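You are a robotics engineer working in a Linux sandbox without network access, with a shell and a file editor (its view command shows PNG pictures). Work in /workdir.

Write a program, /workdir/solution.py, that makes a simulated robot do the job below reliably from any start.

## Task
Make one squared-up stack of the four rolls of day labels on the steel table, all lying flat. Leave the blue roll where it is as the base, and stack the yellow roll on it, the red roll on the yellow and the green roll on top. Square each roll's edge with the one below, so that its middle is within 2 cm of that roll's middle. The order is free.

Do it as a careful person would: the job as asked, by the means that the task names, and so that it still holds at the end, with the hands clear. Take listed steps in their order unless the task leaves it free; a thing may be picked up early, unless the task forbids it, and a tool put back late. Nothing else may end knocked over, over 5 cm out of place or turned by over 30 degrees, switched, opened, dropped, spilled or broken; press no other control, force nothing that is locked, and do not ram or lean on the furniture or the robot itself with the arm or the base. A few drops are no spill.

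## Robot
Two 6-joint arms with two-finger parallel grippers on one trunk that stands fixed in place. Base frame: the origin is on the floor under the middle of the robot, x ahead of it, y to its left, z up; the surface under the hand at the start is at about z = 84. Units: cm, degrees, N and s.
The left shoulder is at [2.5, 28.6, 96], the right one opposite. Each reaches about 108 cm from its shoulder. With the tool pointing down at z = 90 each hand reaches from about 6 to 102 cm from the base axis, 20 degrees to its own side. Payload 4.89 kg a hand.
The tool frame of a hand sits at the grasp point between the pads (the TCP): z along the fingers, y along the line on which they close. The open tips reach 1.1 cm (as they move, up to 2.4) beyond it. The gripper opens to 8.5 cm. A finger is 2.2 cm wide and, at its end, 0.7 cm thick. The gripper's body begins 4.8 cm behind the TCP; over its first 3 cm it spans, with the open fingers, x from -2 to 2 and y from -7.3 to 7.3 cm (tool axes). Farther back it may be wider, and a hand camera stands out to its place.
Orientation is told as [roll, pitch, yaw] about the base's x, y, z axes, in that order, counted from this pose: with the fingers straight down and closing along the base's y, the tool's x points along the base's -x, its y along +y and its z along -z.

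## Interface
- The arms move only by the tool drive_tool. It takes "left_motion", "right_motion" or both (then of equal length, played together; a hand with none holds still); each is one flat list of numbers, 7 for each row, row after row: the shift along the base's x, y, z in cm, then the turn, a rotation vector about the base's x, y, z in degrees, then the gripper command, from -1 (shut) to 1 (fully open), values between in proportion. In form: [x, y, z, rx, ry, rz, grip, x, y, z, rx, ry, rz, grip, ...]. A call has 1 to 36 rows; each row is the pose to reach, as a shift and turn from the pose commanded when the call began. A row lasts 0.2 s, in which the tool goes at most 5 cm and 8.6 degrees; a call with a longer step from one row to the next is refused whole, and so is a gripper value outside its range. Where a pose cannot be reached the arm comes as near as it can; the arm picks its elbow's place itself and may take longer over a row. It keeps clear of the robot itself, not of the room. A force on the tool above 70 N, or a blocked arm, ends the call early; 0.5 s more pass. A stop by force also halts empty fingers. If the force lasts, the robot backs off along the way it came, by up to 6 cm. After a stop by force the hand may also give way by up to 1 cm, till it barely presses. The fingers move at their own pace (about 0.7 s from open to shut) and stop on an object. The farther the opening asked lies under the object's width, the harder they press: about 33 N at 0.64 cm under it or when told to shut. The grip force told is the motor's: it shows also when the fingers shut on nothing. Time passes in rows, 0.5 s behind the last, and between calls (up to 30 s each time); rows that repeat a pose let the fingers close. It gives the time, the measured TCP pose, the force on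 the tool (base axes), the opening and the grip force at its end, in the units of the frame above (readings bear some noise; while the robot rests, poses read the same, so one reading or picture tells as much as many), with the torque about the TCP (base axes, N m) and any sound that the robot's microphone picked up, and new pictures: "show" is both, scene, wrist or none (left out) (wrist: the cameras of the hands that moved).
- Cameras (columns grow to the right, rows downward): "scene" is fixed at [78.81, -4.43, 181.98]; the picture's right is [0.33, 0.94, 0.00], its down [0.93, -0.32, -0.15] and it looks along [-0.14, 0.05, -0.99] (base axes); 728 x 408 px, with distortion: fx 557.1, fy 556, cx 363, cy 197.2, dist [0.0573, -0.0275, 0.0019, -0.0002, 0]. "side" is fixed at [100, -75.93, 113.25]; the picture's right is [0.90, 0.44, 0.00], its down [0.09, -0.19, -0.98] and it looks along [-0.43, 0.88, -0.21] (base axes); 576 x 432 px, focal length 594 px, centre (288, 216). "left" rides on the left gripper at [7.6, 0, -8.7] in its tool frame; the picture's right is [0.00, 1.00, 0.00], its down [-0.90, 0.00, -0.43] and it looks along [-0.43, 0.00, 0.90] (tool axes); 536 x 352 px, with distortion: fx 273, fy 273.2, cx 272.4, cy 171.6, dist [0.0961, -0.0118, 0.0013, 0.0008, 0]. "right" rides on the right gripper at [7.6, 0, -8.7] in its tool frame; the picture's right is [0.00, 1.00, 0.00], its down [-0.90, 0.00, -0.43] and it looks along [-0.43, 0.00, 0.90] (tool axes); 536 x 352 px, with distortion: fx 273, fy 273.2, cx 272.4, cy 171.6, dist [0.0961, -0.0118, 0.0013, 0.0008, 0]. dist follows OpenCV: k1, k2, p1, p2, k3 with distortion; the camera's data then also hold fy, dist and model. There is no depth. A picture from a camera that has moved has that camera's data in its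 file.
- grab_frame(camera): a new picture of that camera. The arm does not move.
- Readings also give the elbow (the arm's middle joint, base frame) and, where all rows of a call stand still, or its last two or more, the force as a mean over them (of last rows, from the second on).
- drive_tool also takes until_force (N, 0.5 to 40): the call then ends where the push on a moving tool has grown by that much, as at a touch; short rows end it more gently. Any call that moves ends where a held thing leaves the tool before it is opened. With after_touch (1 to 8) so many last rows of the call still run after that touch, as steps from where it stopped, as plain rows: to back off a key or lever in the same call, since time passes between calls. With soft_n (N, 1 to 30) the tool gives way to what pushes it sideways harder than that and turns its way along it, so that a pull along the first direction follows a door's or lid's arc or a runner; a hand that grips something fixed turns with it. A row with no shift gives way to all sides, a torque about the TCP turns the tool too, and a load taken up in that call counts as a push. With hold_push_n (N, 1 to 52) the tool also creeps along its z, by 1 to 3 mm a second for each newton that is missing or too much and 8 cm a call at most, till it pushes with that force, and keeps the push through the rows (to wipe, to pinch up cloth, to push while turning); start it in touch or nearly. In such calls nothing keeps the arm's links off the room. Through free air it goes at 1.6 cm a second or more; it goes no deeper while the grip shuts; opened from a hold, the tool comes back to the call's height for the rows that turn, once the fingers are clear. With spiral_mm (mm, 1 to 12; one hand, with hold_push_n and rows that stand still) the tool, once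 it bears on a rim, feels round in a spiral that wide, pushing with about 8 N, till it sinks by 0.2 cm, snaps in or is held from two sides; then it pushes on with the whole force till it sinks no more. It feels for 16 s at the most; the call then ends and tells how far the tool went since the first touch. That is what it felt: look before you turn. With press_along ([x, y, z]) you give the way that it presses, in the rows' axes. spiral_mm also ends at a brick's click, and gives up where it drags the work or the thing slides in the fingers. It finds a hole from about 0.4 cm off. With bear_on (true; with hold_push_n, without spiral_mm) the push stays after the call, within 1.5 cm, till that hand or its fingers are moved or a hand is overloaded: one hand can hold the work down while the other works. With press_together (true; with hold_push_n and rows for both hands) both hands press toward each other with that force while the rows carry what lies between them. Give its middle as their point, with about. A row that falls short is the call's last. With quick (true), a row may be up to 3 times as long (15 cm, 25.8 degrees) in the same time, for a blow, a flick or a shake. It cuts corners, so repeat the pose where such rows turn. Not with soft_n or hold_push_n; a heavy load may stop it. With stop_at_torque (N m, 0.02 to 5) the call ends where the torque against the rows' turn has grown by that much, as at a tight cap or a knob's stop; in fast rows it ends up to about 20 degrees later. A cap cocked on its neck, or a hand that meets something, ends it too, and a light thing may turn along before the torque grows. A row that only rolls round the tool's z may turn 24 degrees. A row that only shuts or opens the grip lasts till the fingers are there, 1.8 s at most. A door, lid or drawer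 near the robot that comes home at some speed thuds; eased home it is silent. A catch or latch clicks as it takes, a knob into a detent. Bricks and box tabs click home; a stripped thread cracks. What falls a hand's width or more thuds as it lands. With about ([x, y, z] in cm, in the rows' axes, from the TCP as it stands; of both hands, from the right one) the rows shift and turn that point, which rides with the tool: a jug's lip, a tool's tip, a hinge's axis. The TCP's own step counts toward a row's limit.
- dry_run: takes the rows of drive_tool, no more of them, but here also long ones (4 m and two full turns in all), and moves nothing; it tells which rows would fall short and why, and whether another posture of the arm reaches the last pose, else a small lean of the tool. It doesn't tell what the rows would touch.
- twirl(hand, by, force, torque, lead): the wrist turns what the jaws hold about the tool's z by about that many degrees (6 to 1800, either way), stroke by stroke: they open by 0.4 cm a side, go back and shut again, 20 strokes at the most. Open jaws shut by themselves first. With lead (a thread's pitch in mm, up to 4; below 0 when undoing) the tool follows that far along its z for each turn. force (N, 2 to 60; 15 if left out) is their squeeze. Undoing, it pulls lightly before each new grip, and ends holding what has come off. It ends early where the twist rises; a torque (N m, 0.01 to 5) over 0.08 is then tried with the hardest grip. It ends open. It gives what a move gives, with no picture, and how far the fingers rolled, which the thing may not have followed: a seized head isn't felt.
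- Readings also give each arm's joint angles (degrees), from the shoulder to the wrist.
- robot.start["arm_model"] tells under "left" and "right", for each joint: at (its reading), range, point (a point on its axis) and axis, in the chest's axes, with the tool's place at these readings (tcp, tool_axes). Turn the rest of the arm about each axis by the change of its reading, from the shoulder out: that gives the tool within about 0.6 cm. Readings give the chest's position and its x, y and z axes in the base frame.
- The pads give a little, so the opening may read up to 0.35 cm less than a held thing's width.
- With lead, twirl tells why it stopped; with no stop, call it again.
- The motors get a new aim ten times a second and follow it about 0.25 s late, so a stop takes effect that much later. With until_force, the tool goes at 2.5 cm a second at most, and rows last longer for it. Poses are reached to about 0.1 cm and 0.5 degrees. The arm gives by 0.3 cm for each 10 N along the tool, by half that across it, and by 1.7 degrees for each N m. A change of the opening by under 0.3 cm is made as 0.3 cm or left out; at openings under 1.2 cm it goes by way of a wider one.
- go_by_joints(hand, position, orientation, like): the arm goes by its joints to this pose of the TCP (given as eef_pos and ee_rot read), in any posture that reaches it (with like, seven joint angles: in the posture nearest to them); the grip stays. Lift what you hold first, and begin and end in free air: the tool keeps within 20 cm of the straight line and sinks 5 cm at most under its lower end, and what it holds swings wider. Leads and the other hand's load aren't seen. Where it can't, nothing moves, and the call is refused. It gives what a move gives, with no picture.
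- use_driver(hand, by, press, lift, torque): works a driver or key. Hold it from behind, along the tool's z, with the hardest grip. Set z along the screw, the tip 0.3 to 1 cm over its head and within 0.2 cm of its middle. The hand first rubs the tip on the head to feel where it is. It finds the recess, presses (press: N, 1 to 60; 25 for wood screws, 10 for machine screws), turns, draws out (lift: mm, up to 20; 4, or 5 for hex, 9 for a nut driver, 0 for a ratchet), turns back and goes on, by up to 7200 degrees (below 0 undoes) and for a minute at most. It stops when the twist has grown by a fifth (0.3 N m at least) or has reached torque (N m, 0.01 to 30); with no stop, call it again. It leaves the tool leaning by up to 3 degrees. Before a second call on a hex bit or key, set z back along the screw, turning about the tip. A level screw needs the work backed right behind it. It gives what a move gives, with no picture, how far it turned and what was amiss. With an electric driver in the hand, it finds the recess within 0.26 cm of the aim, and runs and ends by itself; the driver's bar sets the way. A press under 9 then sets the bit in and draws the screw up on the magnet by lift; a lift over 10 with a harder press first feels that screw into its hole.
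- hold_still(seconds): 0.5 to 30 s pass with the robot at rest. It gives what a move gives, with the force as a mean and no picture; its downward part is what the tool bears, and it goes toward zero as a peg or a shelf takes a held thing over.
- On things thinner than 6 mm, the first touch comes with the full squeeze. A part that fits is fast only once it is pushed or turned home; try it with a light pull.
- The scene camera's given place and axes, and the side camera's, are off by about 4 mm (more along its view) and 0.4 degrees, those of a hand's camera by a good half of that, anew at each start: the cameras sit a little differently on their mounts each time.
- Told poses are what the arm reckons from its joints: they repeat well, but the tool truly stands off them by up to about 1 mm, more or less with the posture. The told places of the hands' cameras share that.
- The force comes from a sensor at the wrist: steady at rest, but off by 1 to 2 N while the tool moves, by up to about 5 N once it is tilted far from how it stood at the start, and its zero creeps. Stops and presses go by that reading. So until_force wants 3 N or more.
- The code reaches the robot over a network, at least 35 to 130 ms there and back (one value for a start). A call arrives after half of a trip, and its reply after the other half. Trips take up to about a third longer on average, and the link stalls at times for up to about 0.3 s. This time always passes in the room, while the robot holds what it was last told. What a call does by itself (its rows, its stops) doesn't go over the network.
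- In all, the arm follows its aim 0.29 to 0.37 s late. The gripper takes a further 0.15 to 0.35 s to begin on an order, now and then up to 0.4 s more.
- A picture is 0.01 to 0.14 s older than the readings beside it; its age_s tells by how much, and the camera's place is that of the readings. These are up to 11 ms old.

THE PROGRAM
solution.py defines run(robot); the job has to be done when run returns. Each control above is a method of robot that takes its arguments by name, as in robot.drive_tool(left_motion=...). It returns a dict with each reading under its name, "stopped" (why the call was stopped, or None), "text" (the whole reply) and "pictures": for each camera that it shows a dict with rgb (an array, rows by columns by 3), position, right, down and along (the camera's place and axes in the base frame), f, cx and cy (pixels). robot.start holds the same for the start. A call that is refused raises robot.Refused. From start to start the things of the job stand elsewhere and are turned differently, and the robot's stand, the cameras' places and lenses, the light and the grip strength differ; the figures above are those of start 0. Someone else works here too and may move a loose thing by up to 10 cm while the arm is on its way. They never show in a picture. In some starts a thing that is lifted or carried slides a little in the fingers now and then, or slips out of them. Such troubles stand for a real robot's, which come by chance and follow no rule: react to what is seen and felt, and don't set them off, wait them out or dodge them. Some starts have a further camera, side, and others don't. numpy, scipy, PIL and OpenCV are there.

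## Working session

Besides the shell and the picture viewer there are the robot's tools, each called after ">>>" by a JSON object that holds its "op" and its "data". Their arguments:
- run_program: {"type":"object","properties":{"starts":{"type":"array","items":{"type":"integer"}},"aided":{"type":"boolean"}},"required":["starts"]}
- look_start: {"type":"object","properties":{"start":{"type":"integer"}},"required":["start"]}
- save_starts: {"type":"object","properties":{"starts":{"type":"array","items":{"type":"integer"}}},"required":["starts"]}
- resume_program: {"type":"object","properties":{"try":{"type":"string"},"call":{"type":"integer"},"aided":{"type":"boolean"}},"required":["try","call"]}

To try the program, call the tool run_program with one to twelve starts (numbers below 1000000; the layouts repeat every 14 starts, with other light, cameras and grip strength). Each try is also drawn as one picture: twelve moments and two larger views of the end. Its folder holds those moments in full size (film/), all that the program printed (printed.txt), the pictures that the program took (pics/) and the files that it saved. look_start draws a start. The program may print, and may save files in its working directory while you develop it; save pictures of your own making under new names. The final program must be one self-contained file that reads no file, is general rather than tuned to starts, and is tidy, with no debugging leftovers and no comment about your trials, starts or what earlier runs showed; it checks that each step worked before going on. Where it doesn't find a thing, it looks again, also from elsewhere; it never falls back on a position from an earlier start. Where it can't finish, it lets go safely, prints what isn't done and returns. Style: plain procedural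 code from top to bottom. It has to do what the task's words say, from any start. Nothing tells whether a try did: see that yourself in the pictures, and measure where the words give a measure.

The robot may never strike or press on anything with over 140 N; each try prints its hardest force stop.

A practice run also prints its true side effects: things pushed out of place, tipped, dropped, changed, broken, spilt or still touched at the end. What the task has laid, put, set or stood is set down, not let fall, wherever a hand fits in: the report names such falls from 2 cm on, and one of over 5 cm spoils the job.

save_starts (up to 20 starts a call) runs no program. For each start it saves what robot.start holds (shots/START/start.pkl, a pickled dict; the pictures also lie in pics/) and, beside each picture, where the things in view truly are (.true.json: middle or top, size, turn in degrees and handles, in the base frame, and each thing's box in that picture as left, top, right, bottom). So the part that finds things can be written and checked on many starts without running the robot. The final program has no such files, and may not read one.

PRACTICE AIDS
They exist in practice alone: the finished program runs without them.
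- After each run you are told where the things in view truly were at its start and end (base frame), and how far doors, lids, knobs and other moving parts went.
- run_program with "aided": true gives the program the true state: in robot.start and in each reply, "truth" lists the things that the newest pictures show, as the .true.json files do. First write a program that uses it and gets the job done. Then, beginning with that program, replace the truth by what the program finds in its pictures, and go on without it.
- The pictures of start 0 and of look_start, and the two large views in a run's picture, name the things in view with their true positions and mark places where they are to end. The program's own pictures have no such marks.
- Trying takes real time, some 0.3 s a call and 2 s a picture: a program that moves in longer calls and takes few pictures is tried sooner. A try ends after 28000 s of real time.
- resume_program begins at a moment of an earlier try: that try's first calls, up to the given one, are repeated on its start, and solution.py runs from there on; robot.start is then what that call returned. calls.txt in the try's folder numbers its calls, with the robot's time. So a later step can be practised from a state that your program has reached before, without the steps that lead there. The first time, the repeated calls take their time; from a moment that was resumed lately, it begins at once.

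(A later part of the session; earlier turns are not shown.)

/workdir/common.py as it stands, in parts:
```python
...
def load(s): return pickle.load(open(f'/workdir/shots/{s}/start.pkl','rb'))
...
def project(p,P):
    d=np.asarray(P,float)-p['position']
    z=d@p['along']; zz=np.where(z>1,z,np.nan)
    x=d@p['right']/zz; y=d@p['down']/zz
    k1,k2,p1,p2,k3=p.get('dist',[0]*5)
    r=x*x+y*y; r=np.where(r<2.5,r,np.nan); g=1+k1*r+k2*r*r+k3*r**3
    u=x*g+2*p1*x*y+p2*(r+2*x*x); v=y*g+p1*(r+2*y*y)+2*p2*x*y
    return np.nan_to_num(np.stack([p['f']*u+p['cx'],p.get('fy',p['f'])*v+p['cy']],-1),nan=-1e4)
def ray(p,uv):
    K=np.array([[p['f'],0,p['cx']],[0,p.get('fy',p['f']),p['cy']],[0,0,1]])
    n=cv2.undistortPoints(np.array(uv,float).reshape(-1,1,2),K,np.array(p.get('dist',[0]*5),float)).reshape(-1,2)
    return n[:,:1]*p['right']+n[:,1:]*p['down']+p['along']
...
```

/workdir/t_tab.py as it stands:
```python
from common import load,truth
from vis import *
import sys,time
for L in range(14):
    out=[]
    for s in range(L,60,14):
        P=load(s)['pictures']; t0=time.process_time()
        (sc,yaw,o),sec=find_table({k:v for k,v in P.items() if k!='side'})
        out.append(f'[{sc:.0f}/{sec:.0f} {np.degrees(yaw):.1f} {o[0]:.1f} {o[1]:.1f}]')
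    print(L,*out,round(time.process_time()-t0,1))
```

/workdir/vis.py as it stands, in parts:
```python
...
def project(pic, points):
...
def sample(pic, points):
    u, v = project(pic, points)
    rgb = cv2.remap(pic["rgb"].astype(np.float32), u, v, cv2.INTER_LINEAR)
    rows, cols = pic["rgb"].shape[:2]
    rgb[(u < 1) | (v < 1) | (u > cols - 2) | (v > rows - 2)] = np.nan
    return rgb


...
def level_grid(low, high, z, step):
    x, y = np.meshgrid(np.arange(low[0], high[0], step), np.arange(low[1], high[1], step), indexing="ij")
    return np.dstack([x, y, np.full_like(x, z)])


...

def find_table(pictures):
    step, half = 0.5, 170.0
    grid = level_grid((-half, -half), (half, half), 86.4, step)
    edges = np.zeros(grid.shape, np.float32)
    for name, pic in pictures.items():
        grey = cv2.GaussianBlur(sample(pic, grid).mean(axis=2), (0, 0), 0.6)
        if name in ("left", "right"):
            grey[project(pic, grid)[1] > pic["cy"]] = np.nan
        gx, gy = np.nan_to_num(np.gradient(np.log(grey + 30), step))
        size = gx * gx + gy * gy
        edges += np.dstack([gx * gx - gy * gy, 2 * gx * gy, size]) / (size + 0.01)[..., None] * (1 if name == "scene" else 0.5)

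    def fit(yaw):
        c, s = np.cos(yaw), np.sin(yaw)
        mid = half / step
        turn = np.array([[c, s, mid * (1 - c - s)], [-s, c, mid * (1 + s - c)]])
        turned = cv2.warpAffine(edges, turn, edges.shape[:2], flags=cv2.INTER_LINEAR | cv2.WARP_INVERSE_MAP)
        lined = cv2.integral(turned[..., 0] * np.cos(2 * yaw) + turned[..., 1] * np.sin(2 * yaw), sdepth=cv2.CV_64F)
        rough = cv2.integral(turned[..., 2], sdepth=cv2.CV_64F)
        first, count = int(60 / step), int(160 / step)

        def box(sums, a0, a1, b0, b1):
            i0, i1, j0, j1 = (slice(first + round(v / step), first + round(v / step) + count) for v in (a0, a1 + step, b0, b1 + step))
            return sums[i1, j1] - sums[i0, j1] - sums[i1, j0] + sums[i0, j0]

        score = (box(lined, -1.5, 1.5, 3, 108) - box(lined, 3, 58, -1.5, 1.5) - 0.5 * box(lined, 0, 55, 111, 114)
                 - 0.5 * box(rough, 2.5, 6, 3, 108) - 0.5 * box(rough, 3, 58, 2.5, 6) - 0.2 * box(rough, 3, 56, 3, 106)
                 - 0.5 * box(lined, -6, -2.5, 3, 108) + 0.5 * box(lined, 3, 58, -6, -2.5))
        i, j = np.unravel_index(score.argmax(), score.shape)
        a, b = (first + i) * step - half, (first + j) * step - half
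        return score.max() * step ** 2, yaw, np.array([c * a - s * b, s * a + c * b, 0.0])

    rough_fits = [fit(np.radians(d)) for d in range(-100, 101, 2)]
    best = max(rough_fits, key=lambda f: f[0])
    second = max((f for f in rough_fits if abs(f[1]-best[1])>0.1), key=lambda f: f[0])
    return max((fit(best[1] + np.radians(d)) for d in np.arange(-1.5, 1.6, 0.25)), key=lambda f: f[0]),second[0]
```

```bash
cd /workdir; python3 - <<'E'
s=open('vis.py').read()
s=s.replace("""        first, count = int(60 / step), int(160 / step)

        def box(sums, a0, a1, b0, b1):
            i0, i1, j0, j1 = (slice(first + round(v / step), first + round(v / step) + count) for v in (a0, a1 + step, b0, b1 + step))
""","""
        def box(sums, a0, a1, b0, b1):
            i0, i1 = (slice(round((v - 60 + half) / step), round((v + 100 + half) / step)) for v in (a0, a1 + step))
            j0, j1 = (slice(round((v - 150 + half) / step), round((v + 50 + half) / step)) for v in (b0, b1 + step))
""")
s=s.replace("a, b = (first + i) * step - half, (first + j) * step - half","a, b = i * step - 60, j * step - 150")
open('vis.py','w').write(s)
E
python3 t_tab.py
```

```text
0 [109/41 1.2 56.5 -47.3] [74/60 90.0 21.0 -14.5] [134/52 0.0 54.5 -46.0] [65/50 -90.0 -58.0 22.0] [71/57 -1.2 55.0 -48.7] 3.6
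1 [33/29 34.2 96.3 -51.8] [94/47 -45.0 -2.5 -80.3] [27/20 48.5 135.3 -68.9] [104/54 88.8 19.9 -28.4] [49/48 -37.8 23.3 43.9] 2.4
2 [93/77 1.0 57.3 -47.5] [161/54 0.0 55.0 -47.0] [129/58 0.0 54.0 -49.0] [134/48 0.0 55.0 -47.0] [154/44 0.5 55.9 -47.0] 2.7
3 [62/50 -93.0 -55.9 32.5] [132/78 0.0 56.0 -51.5] [101/73 24.5 46.8 57.6] [140/88 0.0 55.0 -54.5] [151/81 0.0 55.5 -54.0] 2.5
4 [197/126 0.0 55.0 -54.5] [122/60 1.2 56.7 -52.8] [129/59 -0.5 54.0 -54.0] [105/90 0.0 55.5 -53.0] 3.4
5 [137/124 0.8 55.2 -52.8] [102/95 90.0 21.0 -27.0] [97/84 -85.8 49.7 -54.5] [143/83 30.5 47.6 60.0] 2.3
6 [36/32 7.0 75.7 15.3] [139/38 0.8 55.6 -49.3] [84/37 2.0 58.2 -48.0] [148/95 0.0 55.0 -48.5] 2.2
7 [143/73 1.2 56.2 -54.8] [122/100 0.0 55.0 -53.5] [141/93 25.0 47.5 59.1] [170/51 0.0 55.0 -53.5] 2.7
8 [169/46 1.2 56.6 -51.8] [103/72 -0.5 54.5 -54.5] [132/70 -0.8 55.3 -53.7] [98/73 -1.2 54.8 -53.7] 2.9
9 [192/79 0.0 59.5 -52.5] [196/55 0.0 60.0 -54.5] [192/43 0.0 59.5 -54.0] [187/101 0.0 59.0 -53.5] 3.6
10 [151/65 0.0 55.0 -48.5] [63/42 0.0 55.0 -49.0] [101/77 1.2 57.1 -48.3] [107/92 0.0 54.5 -48.5] 3.4
11 [161/75 0.0 55.0 -55.0] [123/55 2.0 57.9 -52.0] [64/56 0.0 55.0 -54.0] [113/46 1.0 56.4 -52.5] 3.3
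12 [102/83 81.2 -3.8 80.5] [34/26 47.8 0.0 72.9] [50/31 88.2 20.0 -15.6] [69/45 90.0 20.5 -23.5] 2.8
13 [162/85 0.0 55.0 -53.5] [85/31 0.0 54.5 -54.5] [77/51 0.0 55.5 -50.5] [143/138 22.0 47.9 57.6] 3.3
```

```bash
cd /workdir; python3 - <<'E'
from common import load
from vis import *
ims=[]
for s in (0,1,43,33,12,6):
    pic=load(s)['pictures']['scene']; step=.5
    grid = level_grid((-20, -110), (140, 110), 86.4, step)
    grey = cv2.GaussianBlur(sample(pic, grid).mean(axis=2), (0, 0), 0.6)
    gx, gy = np.nan_to_num(np.gradient(np.log(grey + 30), step))
    size = gx * gx + gy * gy
    hsv=np.dstack([(np.degrees(np.arctan2(gy,gx))*2)%360,np.ones_like(gx),size/(size+.01)]).astype(np.float32)
    ims.append((cv2.cvtColor(hsv,cv2.COLOR_HSV2BGR)*255).astype(np.uint8))
cv2.imwrite('pics/o.png',np.vstack([np.hstack(ims[:3]),np.hstack(ims[3:])]))
E
```

```text
(no output)
```

View /workdir/pics/o.png

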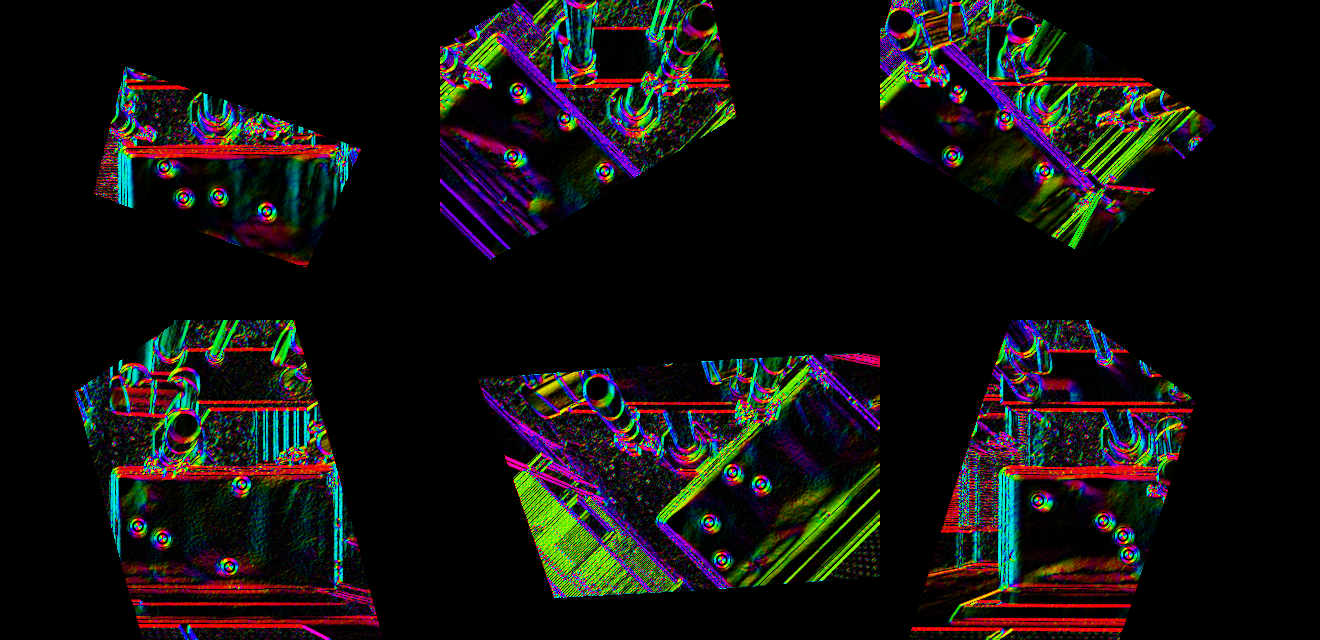

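```bash
cd /workdir; python3 - <<'E'
s=open('vis.py').read()
s=s[:s.index('def find_table')]+'''def find_table(pictures):
    step, half = 0.5, 170.0
    grid = level_grid((-half, -half), (half, half), 86.4, step)
    edges = np.zeros(grid.shape, np.float32)
    for name, pic in pictures.items():
        grey = cv2.GaussianBlur(sample(pic, grid).mean(axis=2), (0, 0), 0.6)
        if name in ("left", "right"):
            grey[project(pic, grid)[1] > 1.1 * pic["cy"]] = np.nan
        gx, gy = np.gradient(np.log(grey + 30), step)
        size = gx * gx + gy * gy
        seen = np.dstack([gx * gx - gy * gy, 2 * gx * gy, size]) / (size + 0.015)[..., None] - [0, 0, 0.2]
        edges += np.nan_to_num(seen) * (1 if name == "scene" else 0.5)

    def fit(yaw):
        c, s = np.cos(yaw), np.sin(yaw)
        mid = half / step
        turn = np.array([[c, s, mid * (1 - c - s)], [-s, c, mid * (1 + s - c)]])
        turned = cv2.warpAffine(edges, turn, edges.shape[:2], flags=cv2.INTER_LINEAR | cv2.WARP_INVERSE_MAP)
        lined = cv2.integral(turned[..., 0] * np.cos(2 * yaw) + turned[..., 1] * np.sin(2 * yaw), sdepth=cv2.CV_64F)
        rough = cv2.integral(turned[..., 2], sdepth=cv2.CV_64F)

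        def box(sums, a0, a1, b0, b1):
            i0, i1 = (slice(round((v - 60 + half) / step), round((v + 100 + half) / step)) for v in (a0, a1 + step))
            j0, j1 = (slice(round((v - 150 + half) / step), round((v + 50 + half) / step)) for v in (b0, b1 + step))
            return sums[i1, j1] - sums[i0, j1] - sums[i1, j0] + sums[i0, j0]

        front = box(lined, -1.5, 1.5, 3, 108) - 0.4 * box(lined, -5, -2.5, 3, 108) - 0.2 * box(lined, 2.5, 5, 3, 108)
        side = -box(lined, 3, 58, -1.5, 1.5) + 0.4 * box(lined, 3, 58, -5, -2.5) + 0.2 * box(lined, 3, 58, 2.5, 5)
        score = front + side - 0.5 * box(lined, 0, 55, 111, 114) - 0.25 * box(rough, 5, 56, 5, 106)
        i, j = np.unravel_index(score.argmax(), score.shape)
        a, b = i * step - 60, j * step - 150
        return score.max() * step ** 2, yaw, np.array([c * a - s * b, s * a + c * b, 0.0])

    rough_fits = [fit(np.radians(d)) for d in range(-100, 101, 2)]
    best = max(rough_fits, key=lambda f: f[0])
    second = max((f for f in rough_fits if abs(f[1]-best[1])>0.2), key=lambda f: f[0])
    return max((fit(best[1] + np.radians(d)) for d in np.arange(-1.5, 1.6, 0.25)), key=lambda f: f[0]),second[0]
'''
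open('vis.py','w').write(s)
E
python3 t_tab.py
```

```text
0 [447/156 0.0 54.5 -49.0] [357/164 0.8 55.6 -45.8] [467/203 0.0 54.0 -49.0] [191/180 0.8 55.1 -44.8] [347/132 -1.5 54.2 -48.9] 2.9
1 [362/131 -45.0 -0.4 -78.1] [483/205 -45.0 -2.5 -80.3] [383/152 -45.2 -0.3 -77.8] [370/163 -45.2 -1.0 -78.5] [352/126 -44.7 0.3 -78.5] 2.5
2 [443/181 0.0 55.0 -48.5] [507/154 0.0 55.0 -49.0] [510/177 0.5 54.4 -49.5] [475/162 0.0 54.5 -49.0] [459/167 0.0 55.0 -49.5] 3.0
3 [426/195 0.0 54.5 -54.0] [489/182 0.0 56.0 -52.0] [536/221 0.0 54.5 -54.5] [544/178 0.0 55.0 -54.5] [559/195 0.0 55.5 -54.0] 2.8
4 [418/255 0.0 55.0 -54.5] [416/178 0.0 54.5 -54.5] [486/221 -0.8 53.8 -54.2] [486/186 0.0 55.0 -53.5] 3.1
5 [541/192 0.0 54.5 -53.0] [418/205 0.0 55.0 -53.5] [477/198 1.2 56.7 -53.3] [481/234 0.0 54.5 -54.0] 3.3
6 [359/183 0.0 55.0 -49.0] [503/177 0.0 54.5 -49.0] [404/148 0.0 55.0 -49.0] [565/216 0.0 54.5 -48.5] 2.7
7 [567/217 0.0 54.0 -54.5] [559/189 0.0 55.0 -53.5] [526/206 1.0 56.5 -54.0] [579/184 0.0 55.0 -53.5] 3.0
8 [556/196 0.0 54.5 -53.0] [525/189 0.0 54.5 -54.5] [539/201 -0.5 54.0 -54.0] [532/225 -0.5 55.0 -54.0] 3.0
9 [544/187 0.0 59.5 -52.5] [562/217 0.0 59.5 -55.0] [545/211 0.0 59.5 -54.5] [560/198 0.0 59.0 -53.5] 2.6
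10 [507/194 0.0 55.0 -48.5] [495/189 0.0 53.5 -49.0] [452/156 0.0 55.0 -48.5] [548/191 0.0 54.5 -48.5] 2.3
11 [552/168 0.0 54.5 -55.0] [477/192 0.0 55.0 -54.0] [469/164 0.0 55.0 -54.0] [507/165 0.0 54.5 -53.5] 2.9
12 [420/185 45.0 80.3 -1.8] [357/149 45.0 80.6 -2.8] [390/154 44.7 80.6 -2.5] [292/127 45.0 79.9 -2.1] 2.3
13 [585/239 0.0 54.5 -54.0] [512/195 0.0 54.5 -54.5] [416/183 0.0 55.0 -50.5] [566/258 0.0 54.0 -54.0] 2.4
```

```bash
cd /workdir; python3 - <<'E'
from common import load
from vis import *
ims=[]
for s in (14,42,41,15,56,33):
    P=load(s)['pictures']; (sc,yaw,o),_=find_table({k:v for k,v in P.items() if k!='side'})
    p=P['scene']; im=p['rgb'].copy(); c,n=np.cos(yaw),np.sin(yaw)
    for a,b in [(0,b) for b in range(0,110,4)]+[(a,0) for a in range(0,60,4)]+[(a,112.5) for a in range(0,60,4)]:
        u,v=project(p,np.array([o[0]+c*a-n*b,o[1]+n*a+c*b,86.4])); cv2.circle(im,(int(u),int(v)),2,(255,0,0),-1)
    ims.append(im)
cv2.imwrite('pics/o.png',np.vstack([np.hstack(ims[i:i+2]) for i in (0,2,4)])[...,::-1])
E
```

```text
(no output)
```

View /workdir/pics/o.png

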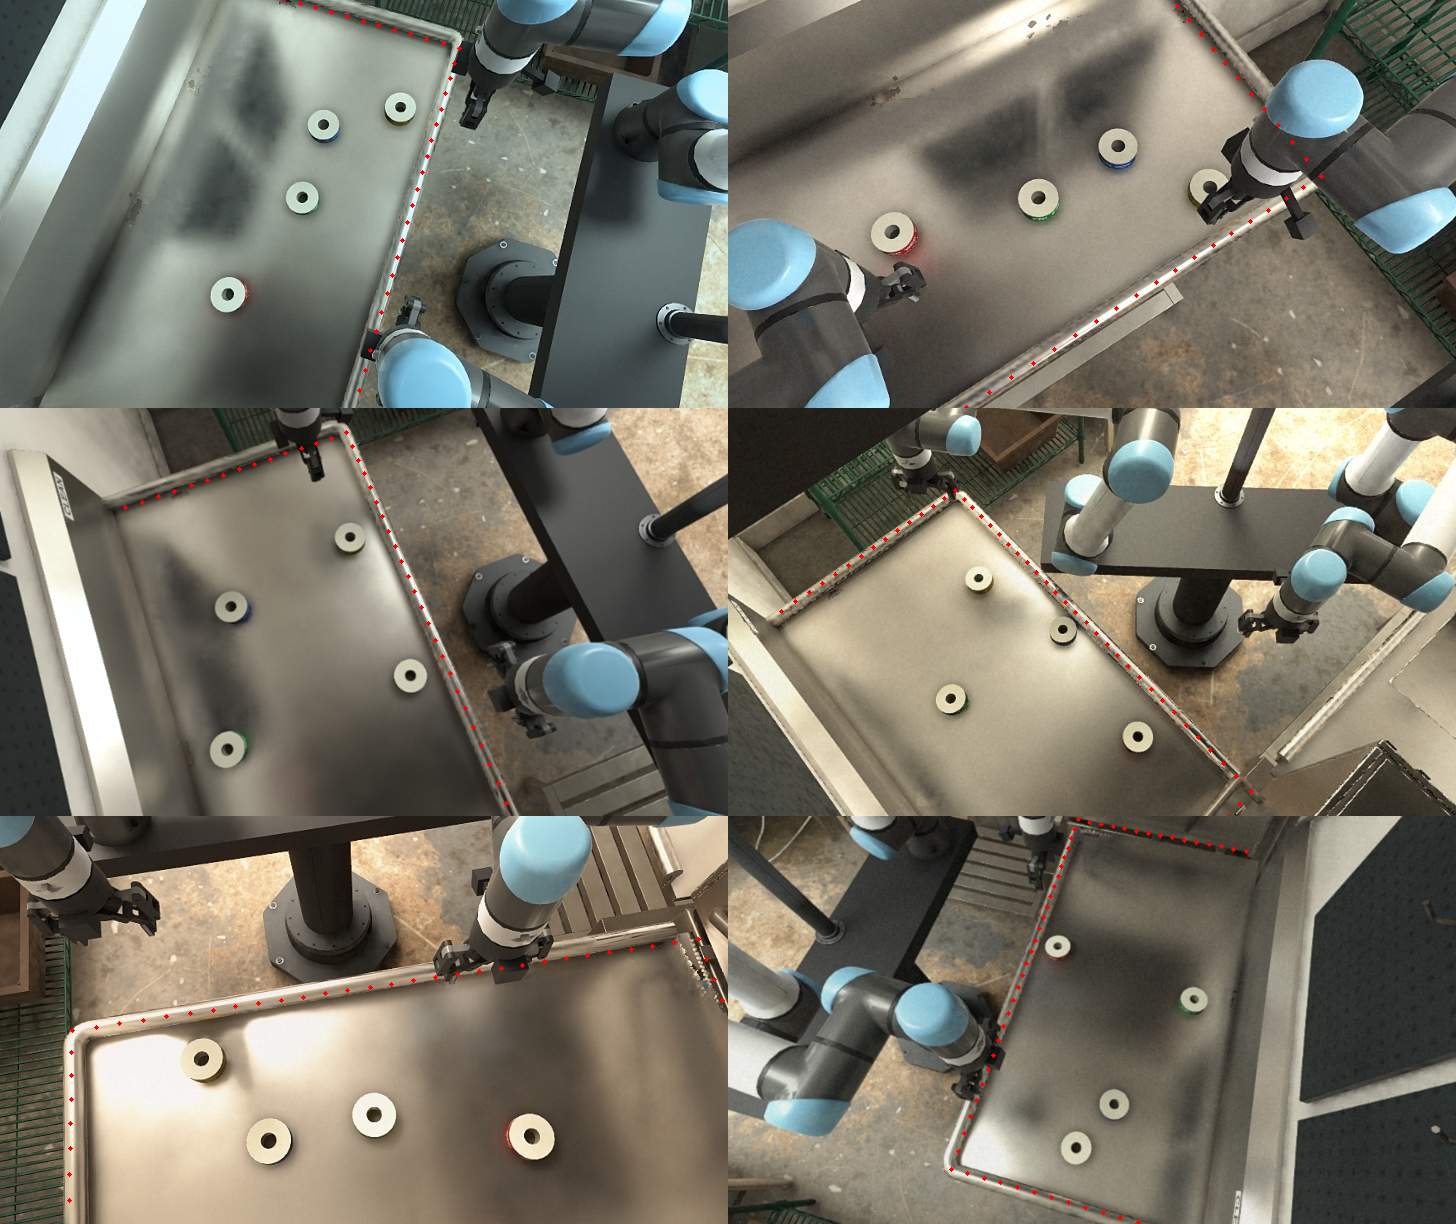

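```bash
cd /workdir; cat >> common.py <<'E'
TAB={0:(0,55,-48.7),1:(-45,-0.4,-78.3),2:(0,55,-48.7),3:(0,55,-53.7),4:(0,55,-53.7),5:(0,55,-53.7),6:(0,55,-48.7),7:(0,55,-53.7),8:(0,55,-53.7),9:(0,60,-53.7),10:(0,55,-48.7),11:(0,55,-53.7),12:(45,80.4,-2.3),13:(0,55,-53.7)}
E
python3 - <<'E'
from common import load,TAB
from vis import *
cols=[]
for cam in ('scene','right'):
  for which in ('front','side'):
    rows=[]
    for s in range(60):
        p=load(s)['pictures'][cam]; yaw,x,y=TAB[s%14]; c,n=np.cos(np.radians(yaw)),np.sin(np.radians(yaw))
        off,al=np.meshgrid(np.arange(-7,8,.05),np.arange(4,105 if which=='front' else 55,.5))
        a,b=(off,al) if which=='front' else (al,off)
        g=np.dstack([x+c*a-n*b,y+n*a+c*b,a*0+86.4]); im=sample(p,g).mean(2)
        if cam!='scene': im[project(p,g)[1]>1.1*p['cy']]=np.nan
        import warnings; warnings.simplefilter('ignore')
        pr=np.nan_to_num(np.nanmedian(im,0))
        rows.append(np.tile(pr,(14,1)))
    im=np.dstack([np.vstack(rows)]*3).astype(np.uint8)
    for o in (-1.7,1.7): im[::3,int((o+7)/.05)]=(0,0,255)
    im[:,:4]=(0,255,0)
    cols.append(im)
cv2.imwrite('pics/o.png',np.hstack(cols))
E
```

```text
(no output)
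```

View /workdir/pics/o.png

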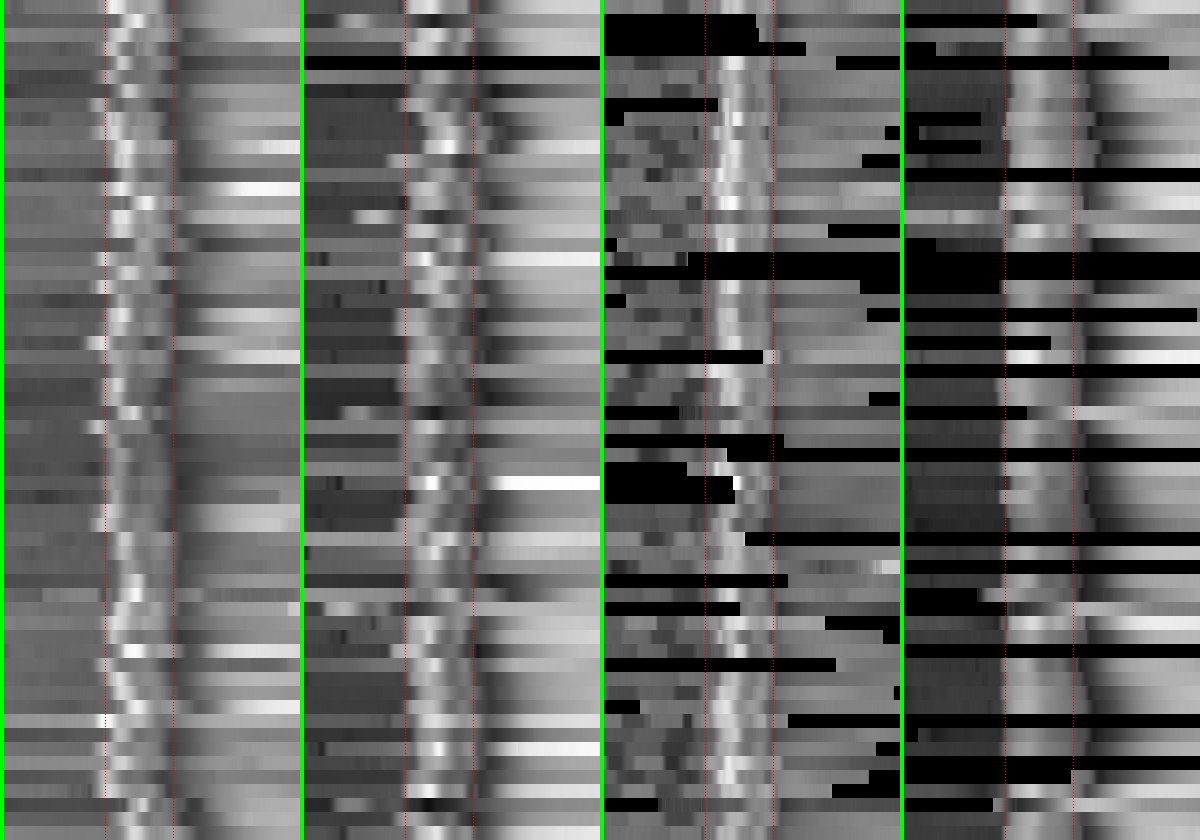

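```bash
cd /workdir; python3 - <<'E'
s=open('vis.py').read()
s=s[:s.index('def find_table')]+'''def find_table(pictures):
    step, half = 0.5, 170.0
    grid = level_grid((-half, -half), (half, half), 86.4, step)
    edges = np.zeros(grid.shape, np.float32)
    for name, pic in pictures.items():
        grey = cv2.GaussianBlur(sample(pic, grid).mean(axis=2), (0, 0), 0.6)
        if name in ("left", "right"):
            grey[project(pic, grid)[1] > 1.1 * pic["cy"]] = np.nan
        slope = np.dstack(np.gradient(np.log(grey + 30), step))
        slope /= np.sqrt(np.sum(slope ** 2, axis=2, keepdims=True) + 0.015)
        edges += np.nan_to_num(np.dstack([slope, np.sum(slope ** 2, axis=2) - 0.2])) * (1 if name == "scene" else 0.5)

    def fit(yaw):
        c, s = np.cos(yaw), np.sin(yaw)
        mid = half / step
        turn = np.array([[c, s, mid * (1 - c - s)], [-s, c, mid * (1 + s - c)]])
        gx, gy, rough = cv2.split(cv2.warpAffine(edges, turn, edges.shape[:2], flags=cv2.INTER_LINEAR | cv2.WARP_INVERSE_MAP))
        inward, along, rough = (cv2.integral(m, sdepth=cv2.CV_64F) for m in (float(c) * gx + float(s) * gy, float(c) * gy - float(s) * gx, rough))

        def box(sums, a0, a1, b0, b1):
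            i0, i1 = (slice(round((v - 60 + half) / step), round((v + 100 + half) / step)) for v in (a0, a1 + step))
            j0, j1 = (slice(round((v - 150 + half) / step), round((v + 50 + half) / step)) for v in (b0, b1 + step))
            return sums[i1, j1] - sums[i0, j1] - sums[i1, j0] + sums[i0, j0]

        score = 0.15 * box(rough, 0, 55, 111, 114) - 0.12 * box(rough, 5, 56, 5, 106)
        for low, high, weight in ((-2, -1.5, 1), (1, 2, -0.8), (3, 4, 0.4)):
            score += weight * (box(inward, low, high, 3, 108) + box(along, 3, 58, low, high))
        i, j = np.unravel_index(score.argmax(), score.shape)
        a, b = i * step - 60, j * step - 150
        return score.max() * step ** 2, yaw, np.array([c * a - s * b, s * a + c * b, 0.0])

    rough_fits = [fit(np.radians(d)) for d in np.arange(-100, 101, 1.5)]
    best = max(rough_fits, key=lambda f: f[0])
    second = max((f for f in rough_fits if abs(f[1]-best[1])>0.2), key=lambda f: f[0])
    return max((fit(best[1] + np.radians(d)) for d in np.arange(-1.5, 1.6, 0.25)), key=lambda f: f[0]),second[0]
'''
open('vis.py','w').write(s)
E
python3 t_tab.py
```

```text
0 [394/112 0.0 54.5 -49.0] [264/101 0.0 55.0 -48.5] [378/185 0.0 54.5 -48.5] [127/95 -1.2 54.0 -46.7] [334/107 0.0 54.5 -49.0] 3.2
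1 [262/134 -45.5 -2.8 -79.9] [352/203 -45.5 -2.8 -79.2] [254/119 -45.2 -2.5 -79.9] [299/95 -45.5 -3.2 -80.2] [278/93 -45.2 -2.5 -80.6] 3.5
2 [409/118 0.0 55.0 -49.5] [454/124 0.0 55.0 -49.0] [417/124 0.0 54.0 -50.0] [434/122 0.0 54.5 -49.0] [441/140 0.0 55.0 -49.5] 3.6
3 [402/155 0.0 54.5 -54.0] [337/91 -0.5 55.5 -53.5] [443/201 0.0 54.5 -54.0] [447/122 0.0 55.0 -54.5] [429/116 0.0 55.5 -54.0] 3.8
4 [276/128 0.0 55.0 -54.5] [365/90 0.0 54.5 -54.5] [332/142 -1.0 53.5 -54.9] [376/110 -0.5 54.5 -54.0] 3.2
5 [422/120 0.0 54.5 -54.5] [284/107 -0.5 54.5 -54.0] [350/115 0.0 55.0 -54.5] [373/142 0.0 54.5 -54.5] 2.5
6 [329/259 0.0 55.0 -48.5] [424/115 0.0 54.5 -49.0] [385/107 0.0 55.0 -49.0] [452/193 0.0 54.5 -48.5] 3.2
7 [403/191 0.0 54.0 -54.0] [450/142 0.0 55.0 -53.5] [418/175 0.0 55.0 -53.5] [464/186 0.0 55.0 -53.5] 3.6
8 [465/108 0.0 54.5 -53.0] [456/178 0.0 55.0 -54.0] [466/183 0.0 54.5 -54.0] [428/192 -0.5 55.0 -53.5] 3.4
9 [451/119 0.5 60.0 -53.0] [454/113 0.0 60.0 -54.5] [470/128 0.0 59.5 -54.0] [422/110 0.0 59.0 -53.5] 4.0
10 [418/102 0.0 55.0 -48.0] [386/230 0.0 54.0 -48.5] [375/128 0.0 55.0 -49.0] [408/164 0.0 55.0 -48.5] 2.7
11 [454/127 -0.5 54.5 -54.5] [447/175 0.0 54.5 -53.5] [376/117 0.0 55.0 -54.5] [446/140 0.0 54.5 -54.0] 3.6
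12 [309/110 45.0 81.0 -2.5] [242/69 44.7 81.3 -3.9] [235/81 44.5 80.9 -3.2] [250/77 45.2 79.9 -2.5] 4.0
13 [478/198 0.0 54.5 -54.0] [420/248 0.0 54.5 -54.0] [347/248 0.0 55.0 -53.5] [427/210 0.0 54.0 -54.0] 3.8
```

```bash
cd /workdir; python3 - <<'E'
from common import *
ims=[]
for s in range(60):
    p=load(s)['pictures']['side']
    if p['along'][1]<-0.5 and s%14 not in (1,12) and len(ims)<4:
        im=p['rgb'].copy(); yaw,x,y=TAB[s%14]
        for a,b,col in [(30,-20,(255,0,0)),(30,-30,(0,0,255)),(30,-40,(255,0,255))]:
            for z in range(60,160,5): 
                u=project(p,[x+a,y+b,z]); cv2.circle(im,(int(u[0]),int(u[1])),1,col,-1)
        cv2.putText(im,str(s),(10,30),0,1,(255,0,0),2); ims.append(im); print(s,p['position']-[x,y,0])
cv2.imwrite('pics/o.png',np.vstack([np.hstack(ims[i:i+2]) for i in (0,2)])[...,::-1])
E
```

```text
2 [-24.73 109.24 118.44]
6 [-23.65 121.42 118.45]
8 [-56.54 137.19 134.73]
16 [-23.   111.   116.39]
```

View /workdir/pics/o.png

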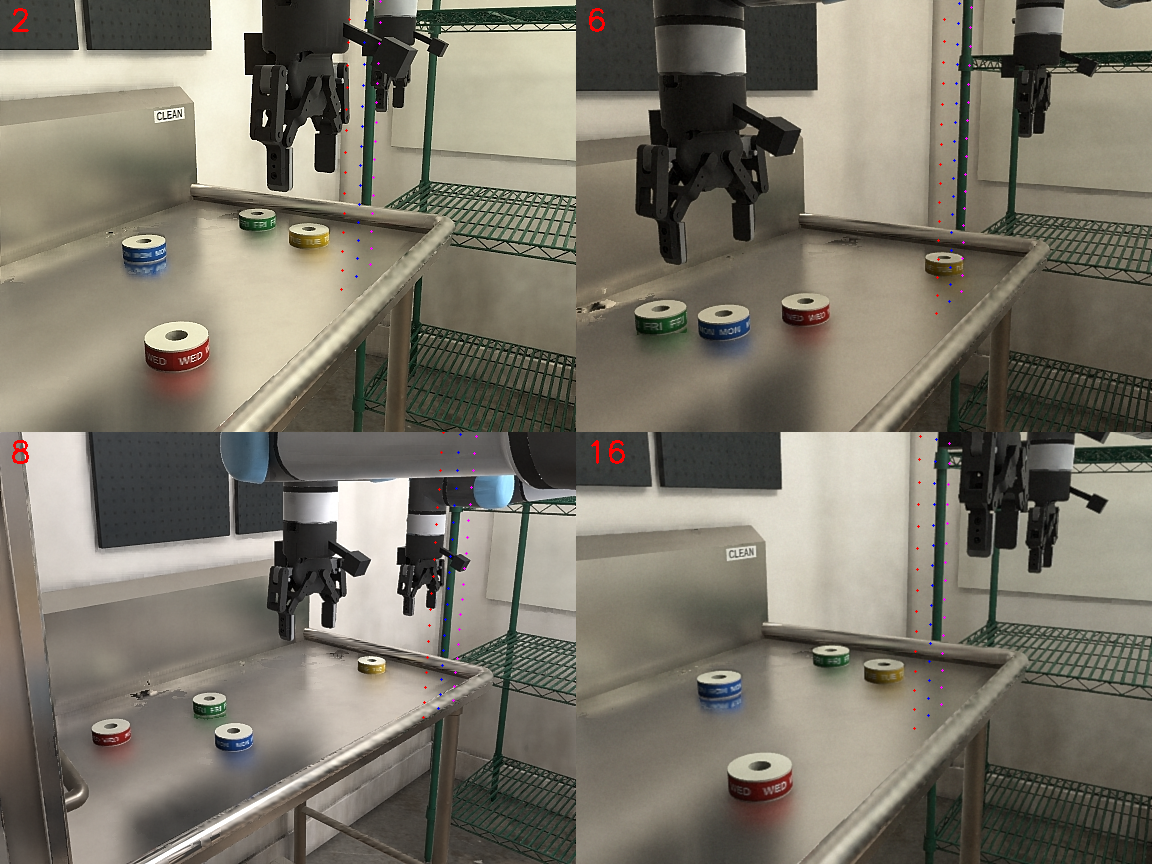

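```bash
cd /workdir; python3 - <<'E'
from common import *
np.set_printoptions(precision=1,suppress=True)
obs=[(2,'side',(368,180)),(6,'side',(961-576,200)),(8,'side',(447,630-432)),(16,'side',(937-576,620-432)),(13,'scene',(770-728,180)),(13,'scene',(840-728,186)),(2,'scene',(60,737-408)),(9,'scene',(760-728,667-408))]
A=[];b=[]
for s,c,uv in obs:
    p=load(s)['pictures'][c]; d=ray(p,uv)[0][:2]; n=np.array([-d[1],d[0]])/np.linalg.norm(d)
    A.append(n); b.append(n@(p['position'][:2]-TAB[s%14][1:]))
x=np.linalg.lstsq(np.array(A),np.array(b),rcond=None)[0]; print(x,np.array(A)@x-b)
E
```

```text
[ 27.5 -27.5] [ 0.5  0.6 -0.5  0.  -0.1  6.  -4.4 -2.1]
```

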